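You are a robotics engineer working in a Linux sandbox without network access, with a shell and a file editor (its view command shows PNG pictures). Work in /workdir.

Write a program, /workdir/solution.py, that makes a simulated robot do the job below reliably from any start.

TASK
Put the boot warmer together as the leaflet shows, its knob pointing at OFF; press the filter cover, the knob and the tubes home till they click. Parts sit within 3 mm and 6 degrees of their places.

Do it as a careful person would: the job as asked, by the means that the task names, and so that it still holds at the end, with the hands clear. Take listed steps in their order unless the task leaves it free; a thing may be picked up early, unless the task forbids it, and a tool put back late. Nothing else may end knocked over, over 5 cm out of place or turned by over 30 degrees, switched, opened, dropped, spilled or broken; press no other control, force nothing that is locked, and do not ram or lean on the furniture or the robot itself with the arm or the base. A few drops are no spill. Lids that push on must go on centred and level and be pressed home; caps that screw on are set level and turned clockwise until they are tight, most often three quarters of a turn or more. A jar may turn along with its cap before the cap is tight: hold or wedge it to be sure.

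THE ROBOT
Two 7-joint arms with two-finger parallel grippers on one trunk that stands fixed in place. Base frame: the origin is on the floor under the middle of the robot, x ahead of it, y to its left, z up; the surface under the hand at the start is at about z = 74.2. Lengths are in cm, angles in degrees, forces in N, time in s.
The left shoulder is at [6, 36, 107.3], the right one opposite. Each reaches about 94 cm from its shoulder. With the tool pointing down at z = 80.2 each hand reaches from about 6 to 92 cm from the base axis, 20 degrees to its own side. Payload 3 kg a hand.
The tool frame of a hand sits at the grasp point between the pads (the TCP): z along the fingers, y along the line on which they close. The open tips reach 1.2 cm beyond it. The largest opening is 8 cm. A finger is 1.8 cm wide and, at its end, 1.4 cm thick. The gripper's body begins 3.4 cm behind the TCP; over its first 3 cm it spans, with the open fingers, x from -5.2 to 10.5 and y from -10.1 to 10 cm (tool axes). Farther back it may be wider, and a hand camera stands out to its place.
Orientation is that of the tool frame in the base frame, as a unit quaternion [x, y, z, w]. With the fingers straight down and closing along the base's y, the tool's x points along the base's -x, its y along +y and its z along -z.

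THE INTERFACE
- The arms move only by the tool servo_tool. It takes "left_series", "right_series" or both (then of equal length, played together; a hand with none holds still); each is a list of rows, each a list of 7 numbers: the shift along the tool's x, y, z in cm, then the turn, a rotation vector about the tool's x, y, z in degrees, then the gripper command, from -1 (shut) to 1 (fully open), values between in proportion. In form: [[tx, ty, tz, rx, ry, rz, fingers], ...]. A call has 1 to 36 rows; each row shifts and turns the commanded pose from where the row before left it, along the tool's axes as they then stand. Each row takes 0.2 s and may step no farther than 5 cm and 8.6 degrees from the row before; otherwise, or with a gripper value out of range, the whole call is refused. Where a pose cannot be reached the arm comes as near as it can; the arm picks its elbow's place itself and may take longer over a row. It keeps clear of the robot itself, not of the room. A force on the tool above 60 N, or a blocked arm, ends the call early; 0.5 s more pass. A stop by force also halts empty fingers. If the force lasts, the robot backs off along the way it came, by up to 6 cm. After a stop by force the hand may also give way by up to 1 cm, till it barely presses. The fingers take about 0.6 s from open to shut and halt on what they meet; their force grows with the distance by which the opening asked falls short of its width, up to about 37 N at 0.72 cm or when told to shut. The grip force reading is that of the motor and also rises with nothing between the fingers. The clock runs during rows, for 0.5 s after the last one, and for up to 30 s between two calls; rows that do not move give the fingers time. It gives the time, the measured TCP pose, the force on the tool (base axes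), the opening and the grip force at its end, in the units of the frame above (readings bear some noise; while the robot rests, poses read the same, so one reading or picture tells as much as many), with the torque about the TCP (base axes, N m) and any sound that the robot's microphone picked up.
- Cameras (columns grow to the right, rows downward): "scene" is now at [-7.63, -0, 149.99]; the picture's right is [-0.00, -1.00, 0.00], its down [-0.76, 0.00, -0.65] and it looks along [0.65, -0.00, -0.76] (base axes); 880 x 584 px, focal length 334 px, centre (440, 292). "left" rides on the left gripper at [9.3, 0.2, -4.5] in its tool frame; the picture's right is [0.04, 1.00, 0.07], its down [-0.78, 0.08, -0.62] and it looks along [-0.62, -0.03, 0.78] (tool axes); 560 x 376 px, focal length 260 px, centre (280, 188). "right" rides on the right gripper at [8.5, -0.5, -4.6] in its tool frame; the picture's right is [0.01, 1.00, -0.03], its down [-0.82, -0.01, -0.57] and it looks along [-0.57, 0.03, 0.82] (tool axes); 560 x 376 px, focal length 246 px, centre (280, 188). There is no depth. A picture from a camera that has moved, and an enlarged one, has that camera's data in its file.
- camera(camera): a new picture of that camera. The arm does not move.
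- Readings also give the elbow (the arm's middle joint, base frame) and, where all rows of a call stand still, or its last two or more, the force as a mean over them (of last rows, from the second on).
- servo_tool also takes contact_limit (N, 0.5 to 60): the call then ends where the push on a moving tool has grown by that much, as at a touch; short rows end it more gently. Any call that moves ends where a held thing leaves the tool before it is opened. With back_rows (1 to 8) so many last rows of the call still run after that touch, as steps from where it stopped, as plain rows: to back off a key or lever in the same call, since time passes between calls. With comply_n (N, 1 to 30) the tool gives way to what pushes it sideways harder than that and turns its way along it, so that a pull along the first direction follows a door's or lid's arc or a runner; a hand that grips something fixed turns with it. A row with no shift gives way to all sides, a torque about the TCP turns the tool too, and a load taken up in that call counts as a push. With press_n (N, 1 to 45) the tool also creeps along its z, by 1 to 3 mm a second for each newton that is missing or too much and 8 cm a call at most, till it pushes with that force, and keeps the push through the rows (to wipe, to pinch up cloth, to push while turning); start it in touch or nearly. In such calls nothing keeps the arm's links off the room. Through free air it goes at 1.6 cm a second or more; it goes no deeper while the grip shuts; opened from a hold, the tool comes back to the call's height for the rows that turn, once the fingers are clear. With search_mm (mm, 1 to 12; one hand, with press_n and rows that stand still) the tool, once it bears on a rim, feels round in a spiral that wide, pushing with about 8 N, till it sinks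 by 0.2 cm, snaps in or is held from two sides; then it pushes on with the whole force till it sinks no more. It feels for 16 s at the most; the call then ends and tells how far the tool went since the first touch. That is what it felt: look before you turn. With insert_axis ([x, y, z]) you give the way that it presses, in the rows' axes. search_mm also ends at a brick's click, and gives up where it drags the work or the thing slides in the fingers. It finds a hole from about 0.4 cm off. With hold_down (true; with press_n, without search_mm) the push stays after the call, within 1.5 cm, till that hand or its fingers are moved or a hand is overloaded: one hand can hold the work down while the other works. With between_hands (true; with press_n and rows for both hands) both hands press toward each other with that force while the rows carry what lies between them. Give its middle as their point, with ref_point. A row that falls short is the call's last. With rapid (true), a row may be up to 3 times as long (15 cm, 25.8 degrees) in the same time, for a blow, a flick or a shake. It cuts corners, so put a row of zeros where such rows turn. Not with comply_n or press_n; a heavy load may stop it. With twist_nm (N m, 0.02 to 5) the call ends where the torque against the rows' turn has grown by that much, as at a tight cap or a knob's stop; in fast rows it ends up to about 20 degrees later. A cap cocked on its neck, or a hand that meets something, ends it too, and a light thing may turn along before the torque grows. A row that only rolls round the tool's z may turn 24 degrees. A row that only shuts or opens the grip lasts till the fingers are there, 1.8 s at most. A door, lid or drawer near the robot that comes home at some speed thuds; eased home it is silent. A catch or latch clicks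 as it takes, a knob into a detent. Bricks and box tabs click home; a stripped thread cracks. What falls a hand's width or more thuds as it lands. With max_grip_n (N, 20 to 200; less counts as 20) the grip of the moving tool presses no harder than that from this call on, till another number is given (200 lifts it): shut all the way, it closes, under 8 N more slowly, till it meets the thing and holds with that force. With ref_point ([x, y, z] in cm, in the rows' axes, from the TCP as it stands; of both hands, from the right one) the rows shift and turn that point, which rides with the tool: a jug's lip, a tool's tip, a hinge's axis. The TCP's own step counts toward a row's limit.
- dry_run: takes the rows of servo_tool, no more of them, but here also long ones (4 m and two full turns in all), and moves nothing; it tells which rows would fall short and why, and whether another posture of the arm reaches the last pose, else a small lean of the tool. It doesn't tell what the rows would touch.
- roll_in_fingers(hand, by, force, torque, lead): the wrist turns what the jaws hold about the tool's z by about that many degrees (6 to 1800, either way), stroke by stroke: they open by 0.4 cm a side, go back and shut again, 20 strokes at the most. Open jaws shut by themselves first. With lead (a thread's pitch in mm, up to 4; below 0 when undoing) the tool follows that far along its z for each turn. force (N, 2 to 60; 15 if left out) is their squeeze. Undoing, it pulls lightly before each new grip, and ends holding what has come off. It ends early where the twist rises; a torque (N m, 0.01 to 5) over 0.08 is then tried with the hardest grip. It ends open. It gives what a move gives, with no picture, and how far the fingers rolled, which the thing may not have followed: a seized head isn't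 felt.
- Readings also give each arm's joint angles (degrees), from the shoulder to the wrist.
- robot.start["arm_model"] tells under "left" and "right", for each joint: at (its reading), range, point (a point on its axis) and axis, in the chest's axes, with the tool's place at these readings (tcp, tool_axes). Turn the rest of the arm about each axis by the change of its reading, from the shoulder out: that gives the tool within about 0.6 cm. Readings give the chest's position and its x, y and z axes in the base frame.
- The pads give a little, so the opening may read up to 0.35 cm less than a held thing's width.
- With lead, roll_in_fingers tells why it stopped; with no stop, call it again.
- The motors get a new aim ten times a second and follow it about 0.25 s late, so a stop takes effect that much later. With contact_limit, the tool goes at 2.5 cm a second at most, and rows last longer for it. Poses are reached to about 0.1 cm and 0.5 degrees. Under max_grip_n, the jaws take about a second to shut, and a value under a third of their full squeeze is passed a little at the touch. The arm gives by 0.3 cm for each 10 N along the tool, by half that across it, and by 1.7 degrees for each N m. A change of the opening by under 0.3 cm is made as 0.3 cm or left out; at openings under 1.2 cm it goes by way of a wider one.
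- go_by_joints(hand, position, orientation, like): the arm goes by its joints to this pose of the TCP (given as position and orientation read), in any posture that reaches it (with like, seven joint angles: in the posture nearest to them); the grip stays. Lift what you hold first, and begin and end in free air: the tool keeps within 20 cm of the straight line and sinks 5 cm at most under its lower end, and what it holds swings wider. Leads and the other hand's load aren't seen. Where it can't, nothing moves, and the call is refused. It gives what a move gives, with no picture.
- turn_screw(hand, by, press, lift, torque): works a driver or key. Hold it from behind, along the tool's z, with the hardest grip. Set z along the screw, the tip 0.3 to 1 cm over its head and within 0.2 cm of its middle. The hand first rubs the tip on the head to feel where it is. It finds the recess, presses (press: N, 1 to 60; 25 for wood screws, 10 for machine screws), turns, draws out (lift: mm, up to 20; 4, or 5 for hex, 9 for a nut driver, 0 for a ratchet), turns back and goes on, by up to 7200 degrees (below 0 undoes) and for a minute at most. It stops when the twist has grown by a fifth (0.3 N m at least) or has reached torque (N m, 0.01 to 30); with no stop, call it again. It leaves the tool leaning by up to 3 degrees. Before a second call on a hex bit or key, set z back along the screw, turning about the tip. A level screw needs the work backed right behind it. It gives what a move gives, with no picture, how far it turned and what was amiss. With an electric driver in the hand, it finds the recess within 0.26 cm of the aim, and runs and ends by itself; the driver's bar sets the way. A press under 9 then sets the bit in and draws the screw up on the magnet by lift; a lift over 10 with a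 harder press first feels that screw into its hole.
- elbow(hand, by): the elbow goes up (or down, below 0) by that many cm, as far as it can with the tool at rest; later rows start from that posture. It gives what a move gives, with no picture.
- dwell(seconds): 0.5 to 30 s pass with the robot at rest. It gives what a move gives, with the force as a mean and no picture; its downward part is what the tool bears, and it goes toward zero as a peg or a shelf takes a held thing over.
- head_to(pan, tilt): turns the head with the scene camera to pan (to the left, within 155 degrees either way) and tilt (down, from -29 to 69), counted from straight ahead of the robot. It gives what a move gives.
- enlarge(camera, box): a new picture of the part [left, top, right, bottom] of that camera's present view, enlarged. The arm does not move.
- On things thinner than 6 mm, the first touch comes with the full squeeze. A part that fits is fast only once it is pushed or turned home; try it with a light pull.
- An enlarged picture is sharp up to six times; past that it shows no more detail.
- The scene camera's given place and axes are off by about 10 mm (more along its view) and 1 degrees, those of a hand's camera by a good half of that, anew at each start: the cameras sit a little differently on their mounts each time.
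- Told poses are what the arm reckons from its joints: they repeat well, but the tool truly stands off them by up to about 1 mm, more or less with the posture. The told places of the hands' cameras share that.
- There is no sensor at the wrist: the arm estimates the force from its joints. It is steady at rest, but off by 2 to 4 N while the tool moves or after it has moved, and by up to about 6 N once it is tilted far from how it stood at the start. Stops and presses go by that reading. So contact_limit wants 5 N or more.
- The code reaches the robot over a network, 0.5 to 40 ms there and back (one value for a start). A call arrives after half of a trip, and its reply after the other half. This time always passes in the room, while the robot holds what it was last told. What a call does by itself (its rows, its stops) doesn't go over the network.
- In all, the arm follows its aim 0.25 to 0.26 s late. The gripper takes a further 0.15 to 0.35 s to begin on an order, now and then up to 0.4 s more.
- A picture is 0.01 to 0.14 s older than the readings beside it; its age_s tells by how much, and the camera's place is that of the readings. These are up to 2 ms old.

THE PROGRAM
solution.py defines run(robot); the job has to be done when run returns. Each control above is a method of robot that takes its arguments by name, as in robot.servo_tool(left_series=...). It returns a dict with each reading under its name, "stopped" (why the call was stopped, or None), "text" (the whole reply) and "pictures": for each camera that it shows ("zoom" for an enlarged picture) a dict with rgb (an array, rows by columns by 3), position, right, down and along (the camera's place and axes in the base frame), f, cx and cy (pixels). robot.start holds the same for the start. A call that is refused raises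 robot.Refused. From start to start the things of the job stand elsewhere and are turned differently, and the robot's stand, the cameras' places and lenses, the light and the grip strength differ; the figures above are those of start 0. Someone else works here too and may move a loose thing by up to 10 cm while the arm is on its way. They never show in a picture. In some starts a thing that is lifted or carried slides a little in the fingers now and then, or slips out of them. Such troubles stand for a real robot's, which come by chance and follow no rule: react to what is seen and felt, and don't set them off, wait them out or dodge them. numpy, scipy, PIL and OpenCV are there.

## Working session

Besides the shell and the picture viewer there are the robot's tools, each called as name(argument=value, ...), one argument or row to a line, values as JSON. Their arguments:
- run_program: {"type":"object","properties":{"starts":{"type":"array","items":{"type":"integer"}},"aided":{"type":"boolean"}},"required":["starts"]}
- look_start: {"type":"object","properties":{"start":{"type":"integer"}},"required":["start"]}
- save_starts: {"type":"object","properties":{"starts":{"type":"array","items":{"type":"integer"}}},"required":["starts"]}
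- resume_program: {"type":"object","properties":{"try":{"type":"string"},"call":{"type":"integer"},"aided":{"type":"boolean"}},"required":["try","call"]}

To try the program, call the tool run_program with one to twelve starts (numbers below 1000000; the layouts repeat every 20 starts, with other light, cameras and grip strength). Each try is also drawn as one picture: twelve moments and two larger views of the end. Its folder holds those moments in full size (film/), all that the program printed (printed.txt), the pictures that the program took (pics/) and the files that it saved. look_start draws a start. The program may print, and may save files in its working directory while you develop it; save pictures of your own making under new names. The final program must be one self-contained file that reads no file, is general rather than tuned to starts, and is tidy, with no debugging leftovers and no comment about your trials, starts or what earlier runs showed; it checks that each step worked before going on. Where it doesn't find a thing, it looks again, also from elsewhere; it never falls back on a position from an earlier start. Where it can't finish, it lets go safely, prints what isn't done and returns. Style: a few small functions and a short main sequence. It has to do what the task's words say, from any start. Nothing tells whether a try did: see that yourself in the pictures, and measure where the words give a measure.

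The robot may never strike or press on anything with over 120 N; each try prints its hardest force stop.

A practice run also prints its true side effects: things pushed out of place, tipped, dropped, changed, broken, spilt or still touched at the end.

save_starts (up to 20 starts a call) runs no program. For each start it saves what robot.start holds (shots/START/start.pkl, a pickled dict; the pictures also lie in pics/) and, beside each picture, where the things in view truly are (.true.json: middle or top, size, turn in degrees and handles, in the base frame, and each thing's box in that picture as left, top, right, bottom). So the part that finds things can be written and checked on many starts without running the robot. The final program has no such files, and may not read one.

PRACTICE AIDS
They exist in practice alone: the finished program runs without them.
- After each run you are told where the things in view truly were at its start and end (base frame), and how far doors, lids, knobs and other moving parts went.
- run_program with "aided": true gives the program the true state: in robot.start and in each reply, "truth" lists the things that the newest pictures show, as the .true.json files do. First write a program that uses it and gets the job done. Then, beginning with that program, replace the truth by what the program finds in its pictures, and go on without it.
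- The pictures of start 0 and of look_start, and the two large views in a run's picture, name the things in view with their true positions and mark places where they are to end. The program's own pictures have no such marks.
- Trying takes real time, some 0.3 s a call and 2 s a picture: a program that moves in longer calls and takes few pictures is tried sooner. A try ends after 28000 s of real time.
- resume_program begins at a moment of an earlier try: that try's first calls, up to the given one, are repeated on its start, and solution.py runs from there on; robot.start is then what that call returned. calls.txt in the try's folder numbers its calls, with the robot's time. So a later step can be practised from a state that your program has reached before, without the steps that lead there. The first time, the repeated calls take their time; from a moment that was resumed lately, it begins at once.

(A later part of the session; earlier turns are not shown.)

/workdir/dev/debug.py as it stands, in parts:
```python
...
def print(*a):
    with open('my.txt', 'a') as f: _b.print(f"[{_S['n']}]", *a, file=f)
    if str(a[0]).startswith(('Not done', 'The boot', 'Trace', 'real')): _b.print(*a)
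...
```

```bash
cd /workdir && ls runs/054_start229 runs/054_start229/film | head -40; grep -n -i -E "left the tool|thud|stopped" runs/054_start229/calls.txt | cut -c1-260 | head -40; echo; sed -n 1,3p runs/054_start229/calls.txt | cut -c1-300; echo; grep -n -i -E "left the tool|thud" runs/054_start222/calls.txt | cut -c1-260; cat dev/debug.py | head -120
```

```text
runs/054_start229:
calls.txt
film
film.png
pics
printed.txt
solution.py

runs/054_start229/film:
00_0s.png
01_59s.png
02_138s.png
03_238s.png
04_380s.png
05_629s.png
06_883s.png
07_1217s.png
08_1528s.png
09_1932s.png
10_2414s.png
11_2917s.png

1 0.0 s camera
2 0.1 s camera
3 0.1 s camera



# ================= practice logging (not part of the final program)
import pickle as _pk, time as _time, traceback as _tb
np.set_printoptions(precision=2, suppress=True, linewidth=200)
_N = {'boot warmer base': 'base', 'felt filter': 'felt', 'filter cover': 'cover', 'timer knob': 'knob', 'air tube': 'tube', 'drip cup': 'cup', 'nozzle': 'nozzle'}
_S = dict(n=0, truth=[], pic=None, log=[], bench=None, depth=0, calls=[])
import builtins as _b
def print(*a):
    with open('my.txt', 'a') as f: _b.print(f"[{_S['n']}]", *a, file=f)
    if str(a[0]).startswith(('Not done', 'The boot', 'Trace', 'real')): _b.print(*a)
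_p = print
_call = Link.call
def _logged(self, control, **kw):
    _S['n'] += 1
    r = _call(self, control, **kw)
    if r.get('pictures'):
        _S['pic'] = list(r['pictures'].values())[0]; _S['truth'] = r.get('truth', [])
    hand = kw.get('hand') or ('left' if 'left_series' in kw else 'right')
    opts = {k: v for k, v in kw.items() if k in ('contact_limit', 'press_n', 'search_mm')}
    heard = re.findall('heard:.*', r['text'])
    odd = [l[:110] for l in r['text'].split('\n') if not re.match(r'(time_s|left_|right_|chest|head pan|heard|stops so far|stopped|\w+ joints allow)', l) and control in ('servo_tool', 'go_by_joints') and l.strip()]
    line = f"{control} {hand[0]} {opts} {(r.get('stopped') or '').split(';')[0][-60:]} {heard} pos {r.get(hand + '_position')} F {r.get(hand + '_ft_force')} w {r.get(hand + '_grip_width')}"
    _S['calls'].append(f"[{_S['n']}] t={r.get('time_s')} " + (line + ' | '.join(odd) if 'camera' not in kw else control + ' ' + kw['camera']))
    if (r.get('stopped') and 'as was asked' not in r['stopped']) or heard or control == 'go_by_joints' or 'search_mm' in opts: _p('!', line)
    return r
Link.call = _logged
def _true(name, pose):
    c = [t for t in _S['truth'] if _N.get(t['name']) == name and 'centre' in t]
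    return min(c, key=lambda t: norm(np.array(t['centre']) - place_of(pose))) if c else None
def _err(name, pose):
    t = _true(name, pose)
    if not t: return ''
    per = {'felt': 180, 'cover': 180, 'knob': 360, 'base': 360}.get(name)
    return f"err {place_of(pose) - t['centre']} tilt {tilt_of(pose):.1f}/{t['tilt']}" + (f" yaw {wrap(yaw_of(pose) - t['yaw'], per):.1f}" if per else '')
def _snap(tag, camera, things, **more):
    b = _S['bench']
    pic = dict(_S['pic']); pic['rgb'] = cv2.imencode('.png', pic['rgb'])[1]
    _S['log'].append(dict(n=_S['n'], tag=tag, pic=pic, cam=camera.name, cor=camera.correction, tone=camera.table_tone, truth=_S['truth'], things=things, scale=b.base.kind.scale,
                          base=b.base.pose, parts=[(p.kind.name, p.pose, p.seat and SEATS.index(p.seat)) for p in b.parts], leaflets=[tuple(x) for x in b.leaflets], clutter=[tuple(x) for x in b.clutter],
                          tool=camera.arm and camera.arm.pose, width=camera.arm and camera.arm.width, **more))
def _wrap(name, before=None, after=None):
    f = globals()[name]
    def g(*a, **k):
        memo = before(*a, **k) if before else None
        _S['scores'] = []; r = None
        try:
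            r = f(*a, **k); return r
        finally:
            if after:
                try: after(r, memo, *a, **k)
                except Exception: _tb.print_exc()
    globals()[name] = g
_settled = settled
def settled(*a, **k):
    r = _settled(*a, **k); _S.setdefault('scores', []).append(r[0]); return r
_sc = lambda: f"s{max(_S['scores'], default=0):.2f}"
def _a(r, m, b, pose, views, h=None): _S['bench'] = b; _p('calibrate', h, f'scale {b.base.kind.scale:.3f}', place_of(b.base.pose), _err('base', b.base.pose), [(round(sum(t['size'][:2]) / 32, 3), t['foot_top_z']) for t in _S['truth'] if _N.get(t['name']) == 'base'], f'table {b.centre[2]:.2f}')
_wrap('calibrate', after=_a)
def _a(r, m, b):
    _S['pic'], _S['truth'] = _S['wide']
    bad = [f"{p.kind.name} {_err(p.kind.name, p.pose)}" for p in b.parts + [b.base] if (t := _true(p.kind.name, p.pose)) and norm(place_of(p.pose) - t['centre']) > (.45 if p.seat or p is b.base else .7)]
    miss = [n for n in b.kinds if b.missing(n)]
    if bad or miss or not b.fitted: _p('look_round missing', miss, 'bad', bad, 'clutter', len(b.clutter))
    _snap('round', b.scene, [(p.kind.name, p.pose) for p in b.parts + [b.base]])
_wrap('track_base', lambda b, view: _S.update(wide=(_S['pic'], _S['truth'])))
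_wrap('look_round', after=_a)
def _a(r, m, b, view, areas, **more):
    c, rad = areas[0]
    if rad < WORK_RADIUS:
        _p('above', [n for n in b.kinds if b.missing(n)]); _snap('above', min(b.arms, key=lambda a: distance(a.pose, view.pose)).camera, [(p.kind.name, p.pose) for p in b.parts], centre=c, radius=rad)
_wrap('add_parts', after=_a)
_wrap('pick', lambda b, plan: _p('PICK', plan.part.kind.name, plan.pick.arm.hand, f'cost {plan.cost:.1f} lean {180 - tilt_of(plan.pick.tool):.0f}', place_of(plan.part.pose), 'to seat' if plan.target.seat else 'AWAY'))
_wrap('push', lambda b, plan: _p('PUSH', plan.part.kind.name, plan.way))
def _a(r, m, b, arm, part): _p(' close', _sc(), 'moved', place_of(part.pose) - place_of(m), _err(part.kind.name, part.pose)); _snap('close', arm.camera, [(part.kind.name, part.pose)], before=m)
_wrap('look_closely', lambda b, arm, part: part.pose, _a)
def _a(r, m, arm, view):
    _p(' hold', _sc(), f'w {arm.width}', 'slid', place_of(arm.hold) - place_of(m), m[:3, :3] @ turn_between(m, arm.hold), _err(arm.load.kind.name, arm.pose @ arm.hold)); _snap('hold', arm.camera, [(arm.load.kind.name, arm.pose @ arm.hold)], before=m)
_wrap('measure_hold', lambda arm, view: arm.hold, _a)
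def _a(r, m, b, seat, view):
    _p(' seat', _sc(), r is not None and (place_of(r) - place_of(b.seat_pose(seat)), turn_between(b.seat_pose(seat), r)))
_wrap('seat_in_view', after=_a)
_wrap('lower_into', after=lambda r, m, b, arm, seat, tool: _p(' lowered', place_of(arm.pose) - place_of(tool)))
def _a(r, m, b, seat, cam):
    _p(' sighted', seat.name, cam.name, f's{r[0]:.2f} shown {r[2]:.2f}', 'off', place_of(r[1]) - place_of(b.seat_pose(seat)), turn_between(b.seat_pose(seat), r[1]).round(1), _err(seat.name, r[1])); _snap('inspect', cam, [(seat.name, r[1])], seat=SEATS.index(seat))
_wrap('seen_in_seat', after=_a)
_wrap('check', after=lambda r, m, b, part: _p(' inspect', part.checked))
_wrap('press_home', after=lambda r, m, b, part: _p(' pressed', part.clicked))
for _name in ('firm_hold', 'light_hold'): _wrap(_name, after=lambda r, *a: _S['scores'].append(r[0]))
def _a(r, m, arm, obstacles):
    d = arm.joints - arm.kinematics.solve([arm.parking])[0][0]
    if not m: _S['calls'].append(f'parked {arm.hand} {d.round()}')
_wrap('park', lambda arm, obstacles: arm.is_at(arm.parking, 1), _a)
def _verdict():
    _S['bench'].link.call('camera', camera='scene')
    T = [t for t in _S['truth'] if t['name'] in _N]
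    base = [t for t in T if _N[t['name']] == 'base']
    if not base: return
    base = base[0]; sc = sum(base['size'][:2]) / 32; out = []
    for seat in SEATS:
        goal = shift(*base['centre'][:2], base['foot_top_z'][0]) @ turn(z=base['yaw']) @ shift(*np.r_[seat.spot, seat.floor] * sc + Kind(seat.name, sc).middle)
        t = _true(seat.name, goal)
        if not t: out.append(seat.name + ' unseen'); continue
        d = norm(place_of(goal) - t['centre']); per = {'felt': 180, 'cover': 180, 'knob': 360}.get(seat.name, 1e-3)
        a = max(abs(wrap(t['tilt'], 180)), abs(wrap(t['yaw'] - base['yaw'], per)))
        if d > 0.25 or a > 2.5: out.append(f'{seat.name} {d:.2f} {a:.0f}')
    _p('VERDICT', out, 'clicks', _S['bench'].link.clicks)
_run = run
def run(robot):
    t0 = _time.time()
    try: _run(robot)
    except Exception: print(_tb.format_exc())
    finally:
        try: _verdict()
        except Exception: print(_tb.format_exc())
        _pk.dump(_S['log'], open('log.pkl', 'wb')); open('mycalls.txt', 'w').write('\n'.join(_S['calls'])); print(f'real {_time.time() - t0:.0f} s, cpu {_time.process_time():.0f}')
```

```bash
cd /workdir && ./build.sh dev/debug.py && cat dev/sum.sh dev/rng.sh dev/mkresume.py dev/t9.py dev/drop.py | cut -c1-220
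```

```text
2150 solution.py
#!/bin/bash
# short digest of runs
for d in /workdir/runs/$1*; do echo "== $(basename $d)"; python3 - $d <<'PY'
import re,sys
out=[]
for l in open(sys.argv[1]+'/my.txt'):
    l=l.rstrip(); m=re.match(r'\[(\d+)\] +(.*)',l)
    if not m: out.append('\n'+l); continue
    n,t=m.groups()
    if t.startswith('PICK'): w=t.split(); out.append(f"{n}:{w[1][:3]}{w[2][0].upper()}{w[6]}"+('>away' if 'AWAY' in t else ''))
    elif t.startswith('LANDED'): out.append(f'\n {n} {t}')
    elif 'slipped' in t or 'go_by_joints' in t or ('thud' in t and 'left the' not in t): pass
    elif 'search_mm' in t and 'snap' not in t: out.append('srch')
    elif t.startswith('PUSH'): out.append(f"{n}:{t}")
    elif t.startswith('Setback'): out.append(f"!{n} {t[9:70]}")
    elif t.startswith('inspect'): out.append('ok' if 'True' in t else '')
    elif t.startswith('look_round') and 'missing [] bad []' not in t:
        s=re.sub(r" tilt.*?'|'| clutter.*|missing \[\] | bad \[\]","",t[11:])[:90]
        key=re.sub(r'[-\d. ]','',s)
        if key!=globals().get('last'): out.append(f"<{n} {s}>")
        last=key
    elif t.startswith('! ') and 'snap' not in t: out.append(f"({n} {t[2:].split(' pos')[0]})")
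    elif t.startswith(('Not done','The boot','real','Trace','VERDICT')): out.append(f"{n} "+t[:120])
print(' '.join(out))
PY
done
#!/bin/bash
# rng.sh RUN from to [file]
awk -F'[][]' -v a=$2 -v b=$3 '$2>=a && $2<=b' /workdir/runs/$1/${4:-my.txt} | cut -c1-${W:-200}
# mkresume.py RUN n : writes dev/e52.py, which restores what the program knew at that look round
from t9 import *
import base64
run,n=sys.argv[1],int(sys.argv[2]); b=state(run,n); L=log(run)
e=[e for e in L if e['n']==n and e['tag']=='round'][0]
S=dict(base=e['base'],scale=e['scale'],parts=e['parts'],leaflets=e['leaflets'],layout=b.layout,footing=b.footing,cams={x['cam']:(x['cor'],x['tone']) for x in L})
open('/workdir/dev/e52.py','w').write(f'''

def get_bearings(b):
    import base64
    S = _pk.loads(base64.b64decode({base64.b64encode(pickle.dumps(S))!r}))
    _S['bench'] = b; b.set_base(S['base'], S['scale']); b.layout, b.footing = S['layout'], S['footing']
    b.parts = [Thing(b.kinds[n], p, None if s is None else SEATS[s]) for n, p, s in S['parts']]
    for p in b.fitted: p.checked = p.clicked = True
    b.leaflets = [Body(*x) for x in S['leaflets']]
    for c in [b.scene] + [a.camera for a in b.arms]: c.correction, c.table_tone = S['cams'][c.name]
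    look_round(b)
''')
from lg import *
def state(run,n):
    L=log(run); e=[e for e in L if e['n']==n and e['tag']=='round'][0]; b=bench_at(e)
    R=[e for e in L if e['tag']=='round']; b0=bench_at(R[3]); b0.note_layout(); b.layout,b.footing=b0.layout,b0.footing
    return b


# ---- practice: let parts fall on their way
ROUNDS = 9
_D = dict(armed=False, done=set(), rng=None)
_carry = carry
def carry(bench, arm, target):
    if _D['rng'] is None: _D['rng'] = np.random.default_rng(int(bench.base.kind.scale * 1e5))
    key = bench.progress()
    _D['armed'] = target.seat and key not in _D['done'] and _D['rng'].random() < 0.8 and arm.hand + '_series'
    _D['name'] = arm.load.kind.name
    if target.seat: _D['done'].add(key)
    try: return _carry(bench, arm, target)
    finally: _D['armed'] = False
_call2 = Link.call
def _dropping(self, control, **kw):
    if _D['armed'] and _D['armed'] in kw:
        key = _D['armed']; _D['armed'] = False; rows = kw[key]; k = int(len(rows) * _D['rng'].random() ** 1.3)
        kw[key] = (rows[:k] + [r[:6] + [min(1, self.readings[key[:-6] + 'grip_width'] / 4 - 0.85)] for r in (rows[k:] + [[0.] * 7] * 4)[:4]])[:36]
        r = _call2(self, control, **kw); _call2(self, 'dwell', seconds=1.5)
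        _p('DROP', _D['name'], r[key[:-6] + 'position']); _D['tell'] = True
        return dict(r, stopped='the held thing left the tool')
    return _call2(self, control, **kw)
Link.call = _dropping
def _a(r, m, b):
    if _D.pop('tell', None):
        fitted = [place_of(p.pose) for p in b.fitted]
        _p('LANDED', _D['name'], 'missing' * b.missing(_D['name']), [(apply(inverse(b.on_base((0, 0), 0)), t['centre']).round(1).tolist(), t['tilt']) for t in _S['wide'][1] if _N.get(t['name']) == _D['name'] and all(norm
_wrap('look_round', after=_a)
```

run_program(
  starts=[222,229,225],
  aided=true,
)

```text
start 222: the program ran to its end; ended at 667 s after 255 calls; force stops 0; side effects: none; picture: runs/055_start222/film.png
truly, at the start (base frame, cm): boot warmer base middle [62.0, -18.8, 78.1], turned -109.0 degrees; felt filter middle [54.0, 6.2, 75.3], turned -147.0 degrees; drip cup middle [56.2, -41.7, 75.3], turned 75.0 degrees; nozzle middle [65.3, 10.6, 78.0], turned -53.0 degrees; drip cup middle [74.6, -24.0, 75.3], turned -8.0 degrees; nozzle middle [45.4, -9.4, 78.0], turned 17.0 degrees; filter cover middle [43.3, -18.0, 75.6], turned -92.0 degrees; timer knob middle [73.0, -36.9, 75.3], turned 93.0 degrees; air tube middle [76.5, 3.6, 76.2], turned -8.0 degrees; air tube middle [45.5, -39.5, 76.2], turned 124.0 degrees; worn sole brush middle [63.7, 23.3, 76.6], turned -93.0 degrees
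truly, at the end (base frame, cm): boot warmer base middle [62.0, -18.8, 78.1], turned -109.0 degrees; felt filter middle [59.9, -13.4, 80.4], turned -108.0 degrees; drip cup middle [63.4, -25.8, 82.6], turned 101.0 degrees; nozzle middle [67.4, -14.1, 96.3], turned -59.0 degrees; drip cup middle [67.3, -14.2, 82.6], turned 18.0 degrees; nozzle middle [63.5, -25.7, 96.3], turned -6.0 degrees; filter cover middle [59.9, -13.4, 80.7], turned -108.0 degrees; timer knob middle [56.7, -22.2, 80.5], turned -108.0 degrees; air tube middle [63.4, -25.7, 87.0], turned 177.0 degrees; air tube middle [67.3, -14.1, 87.0], turned -81.0 degrees; thumb nut middle [50.2, 44.4, 78.0], turned -95.0 degrees; boot scraper middle [60.3, 43.4, 79.4], turned -95.0 degrees
truly, parts that move: light switch rocker turns from -7 (shut) to 7 (open) degrees: 7 at the start, 7 to 7 on the way, 7 at the end
The boot warmer is put together.
real 554 s, cpu 93

start 229: the program ran to its end; ended at 662 s after 245 calls; force stops 0; side effects: none; picture: runs/055_start229/film.png
truly, at the start (base frame, cm): boot warmer base middle [57.1, -9.2, 77.5], turned 6.0 degrees; felt filter middle [48.0, 14.3, 74.8], turned 111.0 degrees; drip cup middle [59.9, 5.6, 74.7], turned 51.0 degrees; nozzle middle [70.5, 18.4, 77.4], turned -91.0 degrees; drip cup middle [38.1, -10.5, 74.7], turned -94.0 degrees; nozzle middle [38.0, -19.8, 77.4], turned 52.0 degrees; filter cover middle [46.1, 3.0, 75.0], turned 43.0 degrees; timer knob middle [60.6, -34.1, 74.8], turned -140.0 degrees; air tube middle [49.5, 22.7, 75.6], turned 177.0 degrees; air tube middle [44.7, -27.9, 75.6], turned -1.0 degrees; worn sole brush middle [59.0, 31.3, 76.0], turned -92.0 degrees; thumb nut middle [61.4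, 47.8, 77.4], turned -105.0 degrees; boot scraper middle [51.9, 50.3, 78.7], turned -105.0 degrees; new sole brush middle [51.9, 50.3, 76.8], turned -105.0 degrees; thumb nut middle [42.3, 52.8, 77.4], turned -105.0 degrees; leaflet middle [84.8, 50.9, 88.1], turned -91.0 degrees
truly, at the end (base frame, cm): boot warmer base middle [57.1, -9.2, 77.5], turned 6.0 degrees; felt filter middle [53.0, -13.4, 79.9], turned 6.0 degrees; drip cup middle [50.7, -6.4, 82.0], turned 17.0 degrees; nozzle middle [50.7, -6.3, 95.8], turned -119.0 degrees; drip cup middle [62.8, -5.0, 82.0], turned -88.0 degrees; nozzle middle [62.8, -5.1, 95.8], turned 133.0 degrees; filter cover middle [53.1, -13.4, 80.2], turned 6.0 degrees; timer knob middle [62.4, -12.6, 79.9], turned 5.0 degrees; air tube middle [62.8, -5.0, 86.4], turned -86.0 degrees; air tube middle [50.7, -6.3, 86.4], turned -85.0 degrees; thumb nut middle [42.3, 52.8, 77.4], turned -105.0 degrees; boot scraper middle [51.9, 50.3, 78.7], turned -105.0 degrees; new sole brush middle [51.9, 50.3, 76.8], turned -105.0 degrees
truly, parts that move: light switch rocker turns from -7 (shut) to 7 (open) degrees: 7 at the start, 7 to 7 on the way, 7 at the end
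The boot warmer is put together.
real 563 s, cpu 111

start 225: the program ran to its end; ended at 873 s after 324 calls; force stops 0; side effects: none; picture: runs/055_start225/film.png
truly, at the start (base frame, cm): boot warmer base middle [58.4, 2.9, 78.2], turned 8.0 degrees; felt filter middle [45.7, 21.9, 75.5], turned 98.0 degrees; drip cup middle [66.2, -12.5, 75.5], turned -156.0 degrees; nozzle middle [69.0, 26.0, 78.1], turned 9.0 degrees; drip cup middle [71.4, -28.4, 75.5], turned 76.0 degrees; nozzle middle [42.6, -13.3, 78.1], turned 85.0 degrees; filter cover middle [56.6, -14.7, 75.7], turned -2.0 degrees; timer knob middle [54.2, 22.2, 75.5], turned -58.0 degrees; air tube middle [72.8, -11.8, 76.4], turned -73.0 degrees; air tube middle [56.7, -27.4, 76.4], turned -30.0 degrees; leaflet middle [91.9, -0.4, 89.0], turned -91.0 degrees; worn sole brush middle [55.3, 34.7, 76.8], turned -94.0 degrees; light switch rocker middle [104.1, 19.1, 124.9], turned to 7.0 degrees (shut -7.0, open 7.0)
truly, at the end (base frame, cm): boot warmer base middle [64.3, 5.2, 78.2], turned 8.0 degrees; drip cup middle [58.0, 7.8, 82.5], turned -145.0 degrees; nozzle middle [58.0, 7.9, 95.9], turned 6.0 degrees; drip cup middle [69.7, 9.4, 82.5], turned 53.0 degrees; nozzle middle [69.8, 9.4, 95.9], turned 150.0 degrees; filter cover middle [60.5, 1.1, 80.7], turned 7.0 degrees; timer knob middle [69.6, 2.1, 80.5], turned 8.0 degrees; air tube middle [69.7, 9.4, 86.8], turned -113.0 degrees; air tube middle [58.0, 7.9, 86.8], turned 93.0 degrees; thumb nut middle [44.8, 54.7, 78.2], turned -88.0 degrees; boot scraper middle [54.9, 55.0, 79.6], turned -88.0 degrees; new sole brush middle [54.9, 55.0, 77.6], turned -88.0 degrees
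truly, parts that move: light switch rocker turns from -7 (shut) to 7 (open) degrees: 7 at the start, 7 to 7 on the way, 7 at the end
The boot warmer is put together.
real 708 s, cpu 110
```

```bash
cd /workdir/runs/054_start229 && ls pics | head -5; ls pics/*.png | wc -l; awk '{printf "%s:%s%s ", $1, substr($4,1,1), ($4=="servo_tool"?"":"@"int($2))} NR==260{exit}' calls.txt; echo; cat pics/$(ls pics | grep json | sed -n 40p); cat ../../dev/lg.py | cut -c1-250
```

```text
000_left.json
000_left.png
000_right.json
000_right.png
000_scene.json
203
1:c@0 2:c@0 3:c@0 4:s 5:s 6:e@10 7:s 8:s 9:s 10:e@31 11:s 12:e@35 13:s 14:e@39 15:s 16:e@44 17:s 18:e@51 19:s 20:s 21:s 22:s 23:s 24:e@72 25:s 26:e@79 27:s 28:e@85 29:s 30:e@90 31:s 32:e@95 33:s 34:s 35:g@108 36:e@108 37:e@113 38:e@113 39:s 40:s 41:s 42:s 43:s 44:e@144 45:e@152 46:e@152 47:e@161 48:s 49:s 50:e@172 51:s 52:s 53:s 54:s 55:s 56:e@181 57:s 58:s 59:e@187 60:s 61:s 62:s 63:s 64:s 65:e@199 66:e@200 67:s 68:e@207 69:s 70:s 71:s 72:s 73:s 74:e@220 75:s 76:s 77:s 78:s 79:s 80:s 81:s 82:s 83:s 84:e@240 85:e@242 86:s 87:e@248 88:s 89:s 90:s 91:s 92:s 93:e@260 94:s 95:s 96:s 97:s 98:s 99:s 100:e@276 101:e@278 102:s 103:s 104:s 105:s 106:s 107:s 108:s 109:e@302 110:e@304 111:s 112:s 113:e@322 114:s 115:s 116:s 117:s 118:s 119:s 120:s 121:e@340 122:e@340 123:s 124:s 125:e@349 126:s 127:s 128:e@360 129:e@360 130:s 131:s 132:s 133:s 134:s 135:s 136:s 137:e@380 138:e@382 139:s 140:e@390 141:s 142:s 143:s 144:s 145:s 146:s 147:e@407 148:e@407 149:s 150:s 151:g@418 152:e@418 153:s 154:s 155:s 156:e@432 157:e@434 158:s 159:e@441 160:s 161:s 162:e@458 163:s 164:e@466 165:s 166:e@470 167:s 168:s 169:e@486 170:s 171:s 172:s 173:e@502 174:s 175:s 176:e@515 177:s 178:s 179:e@533 180:s 181:e@543 182:s 183:s 184:s 185:e@555 186:s 187:s 188:s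 189:e@567 190:e@569 191:s 192:e@576 193:s 194:s 195:s 196:e@593 197:s 198:e@629 199:s 200:s 201:s 202:s 203:s 204:s 205:s 206:s 207:s 208:e@654 209:e@656 210:s 211:e@663 212:s 213:s 214:e@680 215:s 216:e@690 217:s 218:e@695 219:s 220:s 221:e@711 222:s 223:s 224:e@726 225:s 226:s 227:e@739 228:s 229:s 230:e@757 231:s 232:e@767 233:e@769 234:s 235:e@776 236:s 237:s 238:e@793 239:s 240:e@802 241:s 242:e@806 243:s 244:s 245:e@822 246:s 247:s 248:e@837 249:s 250:s 251:e@851 252:s 253:s 254:e@869 255:s 256:s 257:e@880 258:e@882 259:s 260:e@889 
{"position": [47.56, 22.69, 91.7], "right": [0.0642, -0.9968, -0.0467], "down": [-0.9812, -0.0546, -0.1855], "along": [0.1823, 0.0577, -0.9815], "f": 252.2, "cx": 292.5, "cy": 171.7, "age_s": 0.049}from sim import *
np.set_printoptions(precision=2,suppress=True,linewidth=200)
def log(run):
    d=glob.glob(f'/workdir/runs/{run}')[0] if 'start' in run else glob.glob(f'/workdir/runs/{run}_*')[0]
    L=pickle.load(open(d+'/log.pkl','rb'))
    for e in L: e['run']=os.path.basename(d)
    return L
def pic_of(e): return dict(e['pic'],rgb=cv2.imdecode(e['pic']['rgb'],1))
def view_of(e):
    v=View(pic_of(e),e['cor'],e['tone'])
    return v.past(apply(e['tool'],hand_bodies(e['width']))) if e['cam']!='scene' else v
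_B={}
def bench_at(e):
    if 'b' not in _B: _B['b']=Bench(Fake(0))
    b=copy.copy(_B['b']); b.set_base(e['base'],e['scale']); b.parts=[Thing(b.kinds[n],p,None if s is None else SEATS[s]) for n,p,s in e['parts']]
    b.leaflets=[Body(*x) for x in e['leaflets']]; b.clutter=[Body(*x) for x in e['clutter']]; return b
def drawn(e,things=None,r=7):
    im=draw(pic_of(e),[(Kind(n,e['scale']),p,view_of(e)) for n,p in (e['things'] if things is None else things)],r=r)
    im=cv2.resize(im,(560,376),interpolation=cv2.INTER_AREA) if e['cam']!='scene' else im
    cv2.putText(im,f"{e['run']} {e['n']} {e['tag']}",(5,18),0,.55,(0,255,0),2); return im
if __name__=='__main__':
    ims=[]
    for a in sys.argv[1:]:
        run,ns=a.split(':'); L=log(run); ims+=[drawn(e) for n in ns.split(',') for e in L if str(e['n'])==n]
    sheet(ims,3 if ims[0].shape[1]<600 else 2,'/tmp/v.png')
```

```bash
cd /workdir/runs/054_start229 && ls pics/*.png | sed 's/pics\///;s/.png//' | tr '\n' ' ' | cut -c1-1500; python3 - <<'EOF'
import glob,cv2,numpy as np,json
fs=sorted(glob.glob('pics/*.png'))
sel=[f for f in fs if 128<=int(f[5:8])<=200]
print(len(sel))
ims=[]
for f in sel[:24]:
    im=cv2.resize(cv2.imread(f),(400,266),interpolation=cv2.INTER_AREA); cv2.putText(im,f[5:-4],(4,16),0,.55,(0,255,0),2); ims.append(im)
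while len(ims)%4: ims.append(ims[0]*0)
cv2.imwrite('/tmp/v.png',np.vstack([np.hstack(ims[i:i+4]) for i in range(0,len(ims),4)]))
EOF
```

```text
000_left 000_right 000_scene 001_left 002_right 003_scene 008_zoom 013_zoom 016_zoom 018_zoom 021_zoom 024_zoom 032_zoom 035_zoom 038_zoom 040_zoom 043_zoom 048_zoom 050_zoom 051_zoom 059_zoom 060_zoom 062_zoom 063_zoom 068_zoom 075_zoom 078_zoom 085_zoom 086_zoom 089_zoom 096_zoom 107_zoom 108_zoom 110_zoom 117_zoom 125_zoom 126_zoom 136_zoom 137_zoom 141_zoom 150_zoom 151_zoom 154_zoom 158_zoom 159_zoom 168_zoom 169_zoom 171_zoom 179_zoom 180_zoom 184_zoom 189_zoom 190_zoom 192_zoom 196_zoom 198_zoom 200_zoom 204_zoom 208_zoom 212_zoom 215_zoom 218_zoom 222_zoom 226_zoom 227_zoom 230_zoom 234_zoom 237_zoom 247_zoom 248_zoom 251_zoom 254_zoom 256_zoom 258_zoom 262_zoom 265_zoom 268_zoom 272_zoom 274_zoom 275_zoom 277_zoom 281_zoom 283_zoom 285_zoom 288_zoom 292_zoom 295_zoom 298_zoom 301_zoom 302_zoom 305_zoom 309_zoom 312_zoom 314_zoom 315_zoom 317_zoom 320_zoom 324_zoom 326_zoom 327_zoom 329_zoom 332_zoom 334_zoom 336_zoom 337_zoom 340_zoom 343_zoom 345_zoom 348_zoom 351_zoom 354_zoom 358_zoom 361_zoom 363_zoom 366_zoom 375_zoom 376_zoom 378_zoom 381_zoom 383_zoom 389_zoom 391_zoom 392_zoom 394_zoom 397_zoom 401_zoom 404_zoom 405_zoom 407_zoom 410_zoom 413_zoom 417_zoom 418_zoom 420_zoom 423_zoom 425_zoom 428_zoom 431_zoom 433_zoom 438_zoom 441_zoom 442_zoom 444_zoom 447_zoom 449_zoom 451_zoom 456_zoom 459_zoom 461_zoom 468_zoom 469_zoom 471_zoom 474_zoom 477_zoom 479_zoom 481_zoom 482_zoom 484_zoom 487_zoom 489_zoom 491_zoom 495_zoom 499_zoom 503_zoom 506_zoom 509_zoom 51
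20
```

View /tmp/v.png

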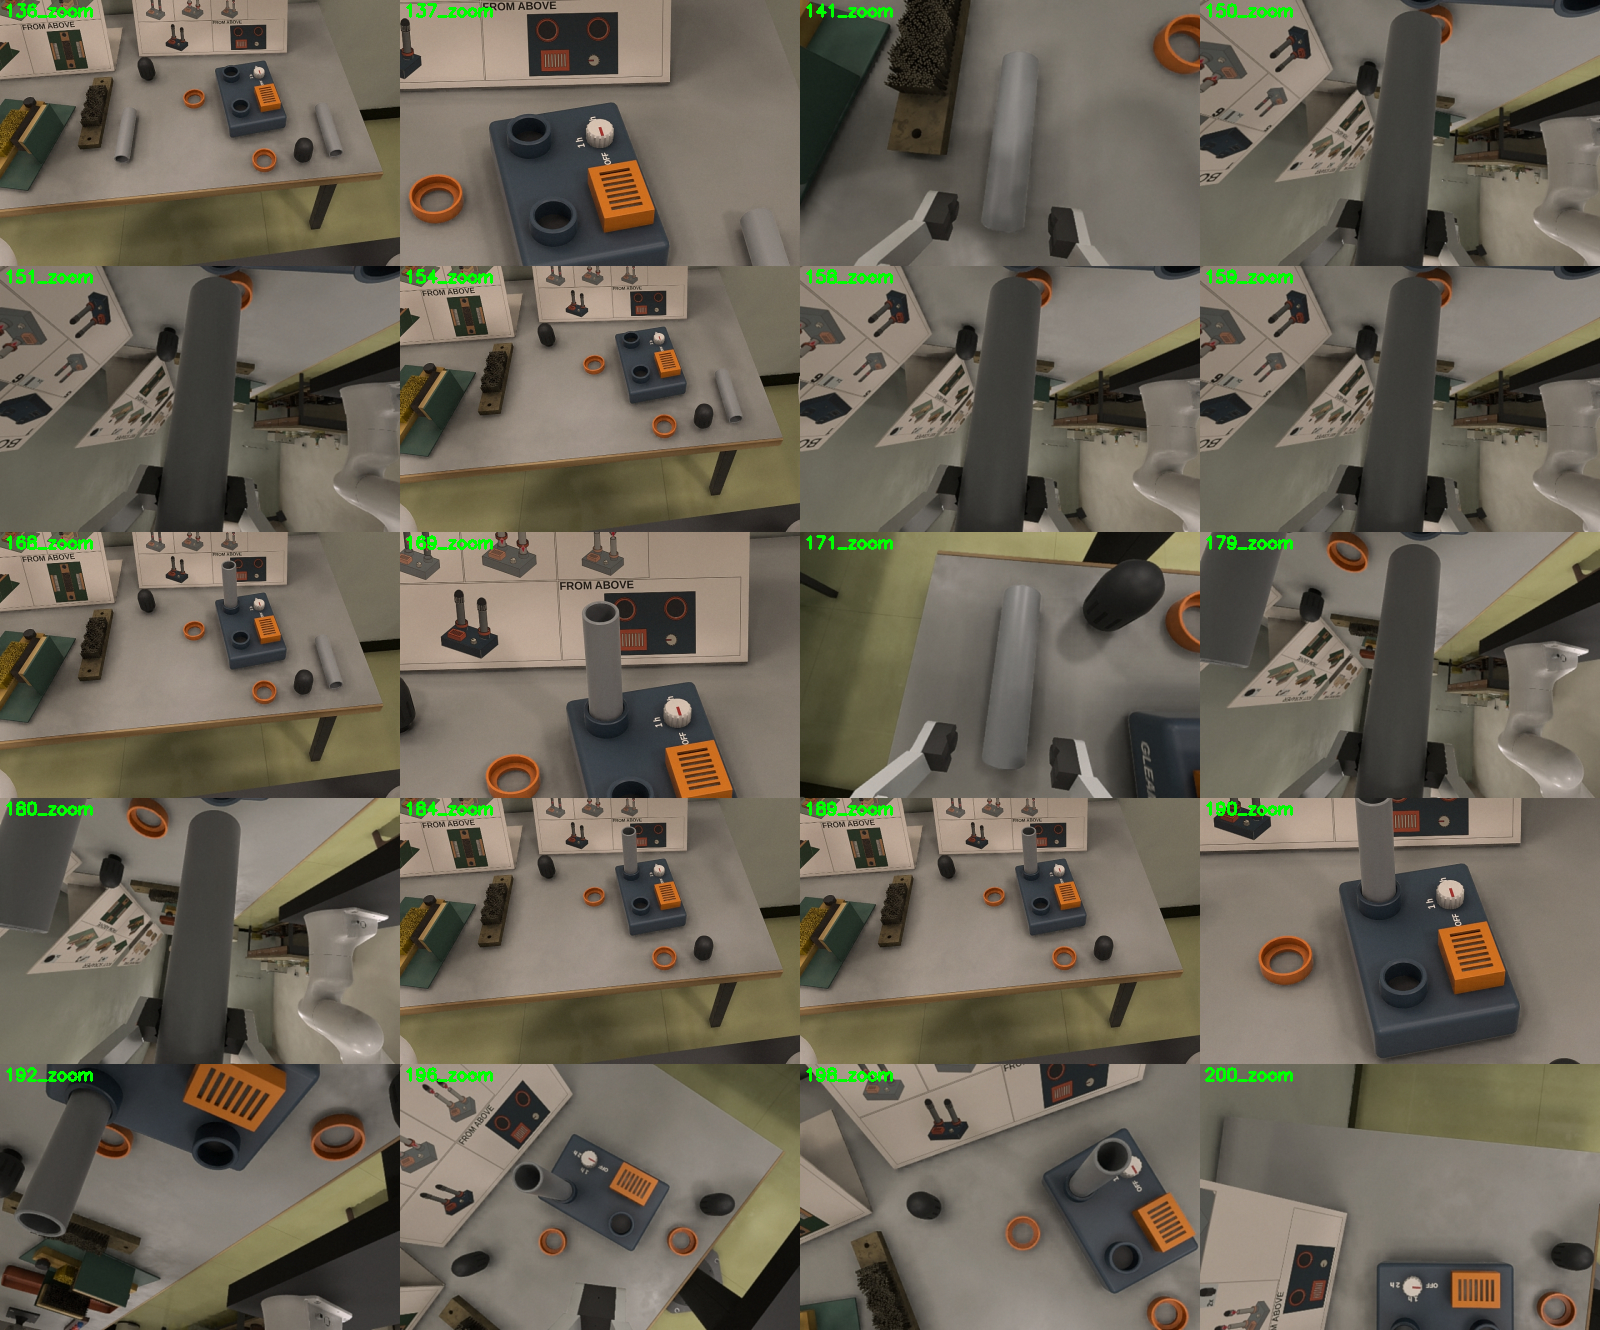

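```bash
cd /workdir/runs && python3 - <<'EOF'
import glob,re
n=0;tot=0
for d in sorted(glob.glob('04[2348]_*')+glob.glob('05[35]_*')):
    try: L=open(d+'/my.txt').read().split('\n')
    except: continue
    tot+=1; last=''; out=[]
    for i,l in enumerate(L):
        if 'PICK' in l: last=l; seen=False
        if ' seat ' in l and 'False' in l and ' seat ' in L[i-1] and 'False' in L[i-1] and not seen:
            seen=True; out.append(' '.join(last.split()[:8]))
    if out: print(d,out); n+=len(out)
print(n,tot)
EOF
cd 054_start222; python3 - <<'EOF'
import glob,cv2,numpy as np,json
fs=sorted(glob.glob('pics/*.png'))
sel=[f for f in fs if 285<=int(f[5:8])<=345]
print(len(sel))
ims=[]
for f in sel[:16]:
    im=cv2.resize(cv2.imread(f),(400,266),interpolation=cv2.INTER_AREA); cv2.putText(im,f[5:-4],(4,16),0,.55,(0,255,0),2); ims.append(im)
while len(ims)%4: ims.append(ims[0]*0)
cv2.imwrite('/tmp/v.png',np.vstack([np.hstack(ims[i:i+4]) for i in range(0,len(ims),4)]))
EOF
```

```text
042_start102 ['[138] PICK tube right cost 8.2 lean 30', '[166] PICK tube left cost 10.7 lean 15']
042_start103 ['[162] PICK tube right cost 8.1 lean 45', '[197] PICK tube left cost 10.6 lean 15', '[306] PICK nozzle left cost 9.6 lean 15']
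042_start106 ['[181] PICK tube right cost 8.6 lean 30', '[218] PICK tube left cost 9.4 lean 30']
042_start108 ['[149] PICK tube left cost 9.6 lean 15', '[176] PICK tube left cost 10.0 lean 15', '[195] PICK tube left cost 7.9 lean 45']
042_start109 ['[123] PICK tube right cost 7.7 lean 45', '[160] PICK tube right cost 8.6 lean 45']
042_start110 ['[138] PICK tube right cost 7.6 lean 45']
042_start112 ['[173] PICK tube left cost 14.7 lean 17']
042_start117 ['[174] PICK tube left cost 9.9 lean 15']
042_start118 ['[142] PICK tube right cost 7.5 lean 45', '[178] PICK tube right cost 12.5 lean 38']
042_start135 ['[183] PICK tube left cost 7.9 lean 30']
043_start140 ['[146] PICK tube right cost 7.9 lean 45', '[183] PICK tube left cost 15.4 lean 26']
043_start141 ['[106] PICK tube right cost 8.1 lean 45', '[132] PICK tube left cost 8.4 lean 30']
043_start142 ['[141] PICK tube right cost 8.2 lean 30', '[177] PICK tube left cost 10.6 lean 15']
043_start143 ['[172] PICK tube right cost 7.9 lean 45', '[201] PICK tube left cost 10.2 lean 15']
043_start144 ['[183] PICK tube left cost 10.6 lean 15', '[214] PICK tube left cost 8.0 lean 45']
043_start145 ['[112] PICK tube right cost 7.9 lean 45', '[139] PICK tube left cost 13.1 lean 0']
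043_start146 ['[129] PICK tube right cost 9.7 lean 15', '[222] PICK tube right cost 7.7 lean 45']
043_start147 ['[132] PICK tube left cost 7.7 lean 45', '[162] PICK tube right cost 8.1 lean 45']
043_start153 ['[127] PICK tube right cost 8.7 lean 30', '[156] PICK tube left cost 10.1 lean 15']
043_start155 ['[183] PICK tube left cost 7.9 lean 30']
043_start156 ['[102] PICK tube right cost 7.9 lean 45', '[140] PICK tube right cost 8.5 lean 45']
043_start159 ['[139] PICK tube right cost 7.8 lean 45', '[165] PICK tube right cost 9.3 lean 30']
044_start161 ['[141] PICK tube right cost 8.1 lean 45', '[180] PICK tube left cost 9.6 lean 15']
044_start162 ['[143] PICK tube right cost 8.2 lean 30', '[172] PICK tube left cost 10.6 lean 15']
044_start164 ['[155] PICK tube left cost 8.0 lean 45']
044_start166 ['[100] PICK knob right cost 4.0 lean 0', '[265] PICK tube left cost 8.4 lean 30', '[292] PICK tube right cost 13.1 lean 31', '[543] PICK tube right cost 0.6 lean 0']
044_start168 ['[169] PICK tube right cost 9.4 lean 30', '[195] PICK tube left cost 9.6 lean 15']
044_start169 ['[167] PICK tube right cost 7.7 lean 45', '[205] PICK tube right cost 8.5 lean 45']
044_start170 ['[137] PICK tube right cost 7.6 lean 45']
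044_start171 ['[106] PICK tube right cost 8.6 lean 45']
044_start172 ['[200] PICK tube left cost 14.6 lean 17', '[227] PICK tube right cost 14.9 lean 40']
044_start176 ['[114] PICK tube right cost 7.9 lean 45']
044_start177 ['[161] PICK tube left cost 9.9 lean 15']
044_start178 ['[200] PICK tube right cost 7.9 lean 45']
048_start166 ['[157] PICK tube right cost 7.7 lean 45']
048_start180 ['[137] PICK tube right cost 7.9 lean 45', '[173] PICK tube left cost 15.3 lean 33']
048_start181 ['[125] PICK tube right cost 8.1 lean 45', '[148] PICK tube left cost 8.4 lean 30']
048_start182 ['[129] PICK tube right cost 8.2 lean 30', '[166] PICK tube left cost 10.6 lean 15']
048_start183 ['[154] PICK tube right cost 7.4 lean 45', '[191] PICK tube left cost 10.6 lean 15', '[280] PICK tube left cost 9.7 lean 45']
048_start184 ['[172] PICK tube left cost 8.0 lean 45']
048_start185 ['[146] PICK tube right cost 7.9 lean 45', '[174] PICK tube left cost 13.0 lean 0']
048_start186 ['[125] PICK tube left cost 9.2 lean 30', '[163] PICK tube right cost 13.1 lean 31']
048_start187 ['[121] PICK tube left cost 7.8 lean 45', '[156] PICK tube right cost 8.1 lean 45']
048_start188 ['[171] PICK tube right cost 9.5 lean 15', '[210] PICK tube left cost 9.6 lean 15']
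048_start189 ['[108] PICK tube right cost 7.7 lean 45', '[138] PICK tube right cost 8.7 lean 45']
048_start190 ['[140] PICK tube right cost 7.6 lean 45']
053_start191 ['[114] PICK tube right cost 8.6 lean 45', '[150] PICK tube left cost 11.0 lean 15']
053_start192 ['[136] PICK tube right cost 9.6 lean 45', '[176] PICK tube left cost 14.7 lean 17']
053_start193 ['[137] PICK tube right cost 8.7 lean 30']
053_start194 ['[173] PICK tube right cost 8.8 lean 45']
053_start195 ['[154] PICK tube left cost 7.9 lean 30']
053_start196 ['[123] PICK tube right cost 7.9 lean 45', '[149] PICK tube right cost 8.5 lean 45']
053_start197 ['[147] PICK tube left cost 9.6 lean 15']
053_start198 ['[140] PICK tube right cost 7.5 lean 45', '[167] PICK tube right cost 7.9 lean 45']
053_start199 ['[129] PICK tube right cost 7.8 lean 45', '[156] PICK tube right cost 9.4 lean 30']
053_start203 ['[147] PICK tube right cost 8.1 lean 45']
053_start206 ['[150] PICK tube right cost 13.7 lean 30', '[185] PICK tube left cost 15.0 lean 40']
053_start208 ['[153] PICK tube left cost 9.6 lean 15', '[184] PICK tube right cost 9.8 lean 45']
055_start222 ['[120] PICK tube right cost 8.2 lean 30', '[148] PICK tube left cost 10.6 lean 15']
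055_start225 ['[146] PICK tube left cost 9.7 lean 15', '[183] PICK tube right cost 14.9 lean 26']
055_start229 ['[113] PICK tube right cost 7.7 lean 45', '[141] PICK tube right cost 8.6 lean 45']
108 63
20
```

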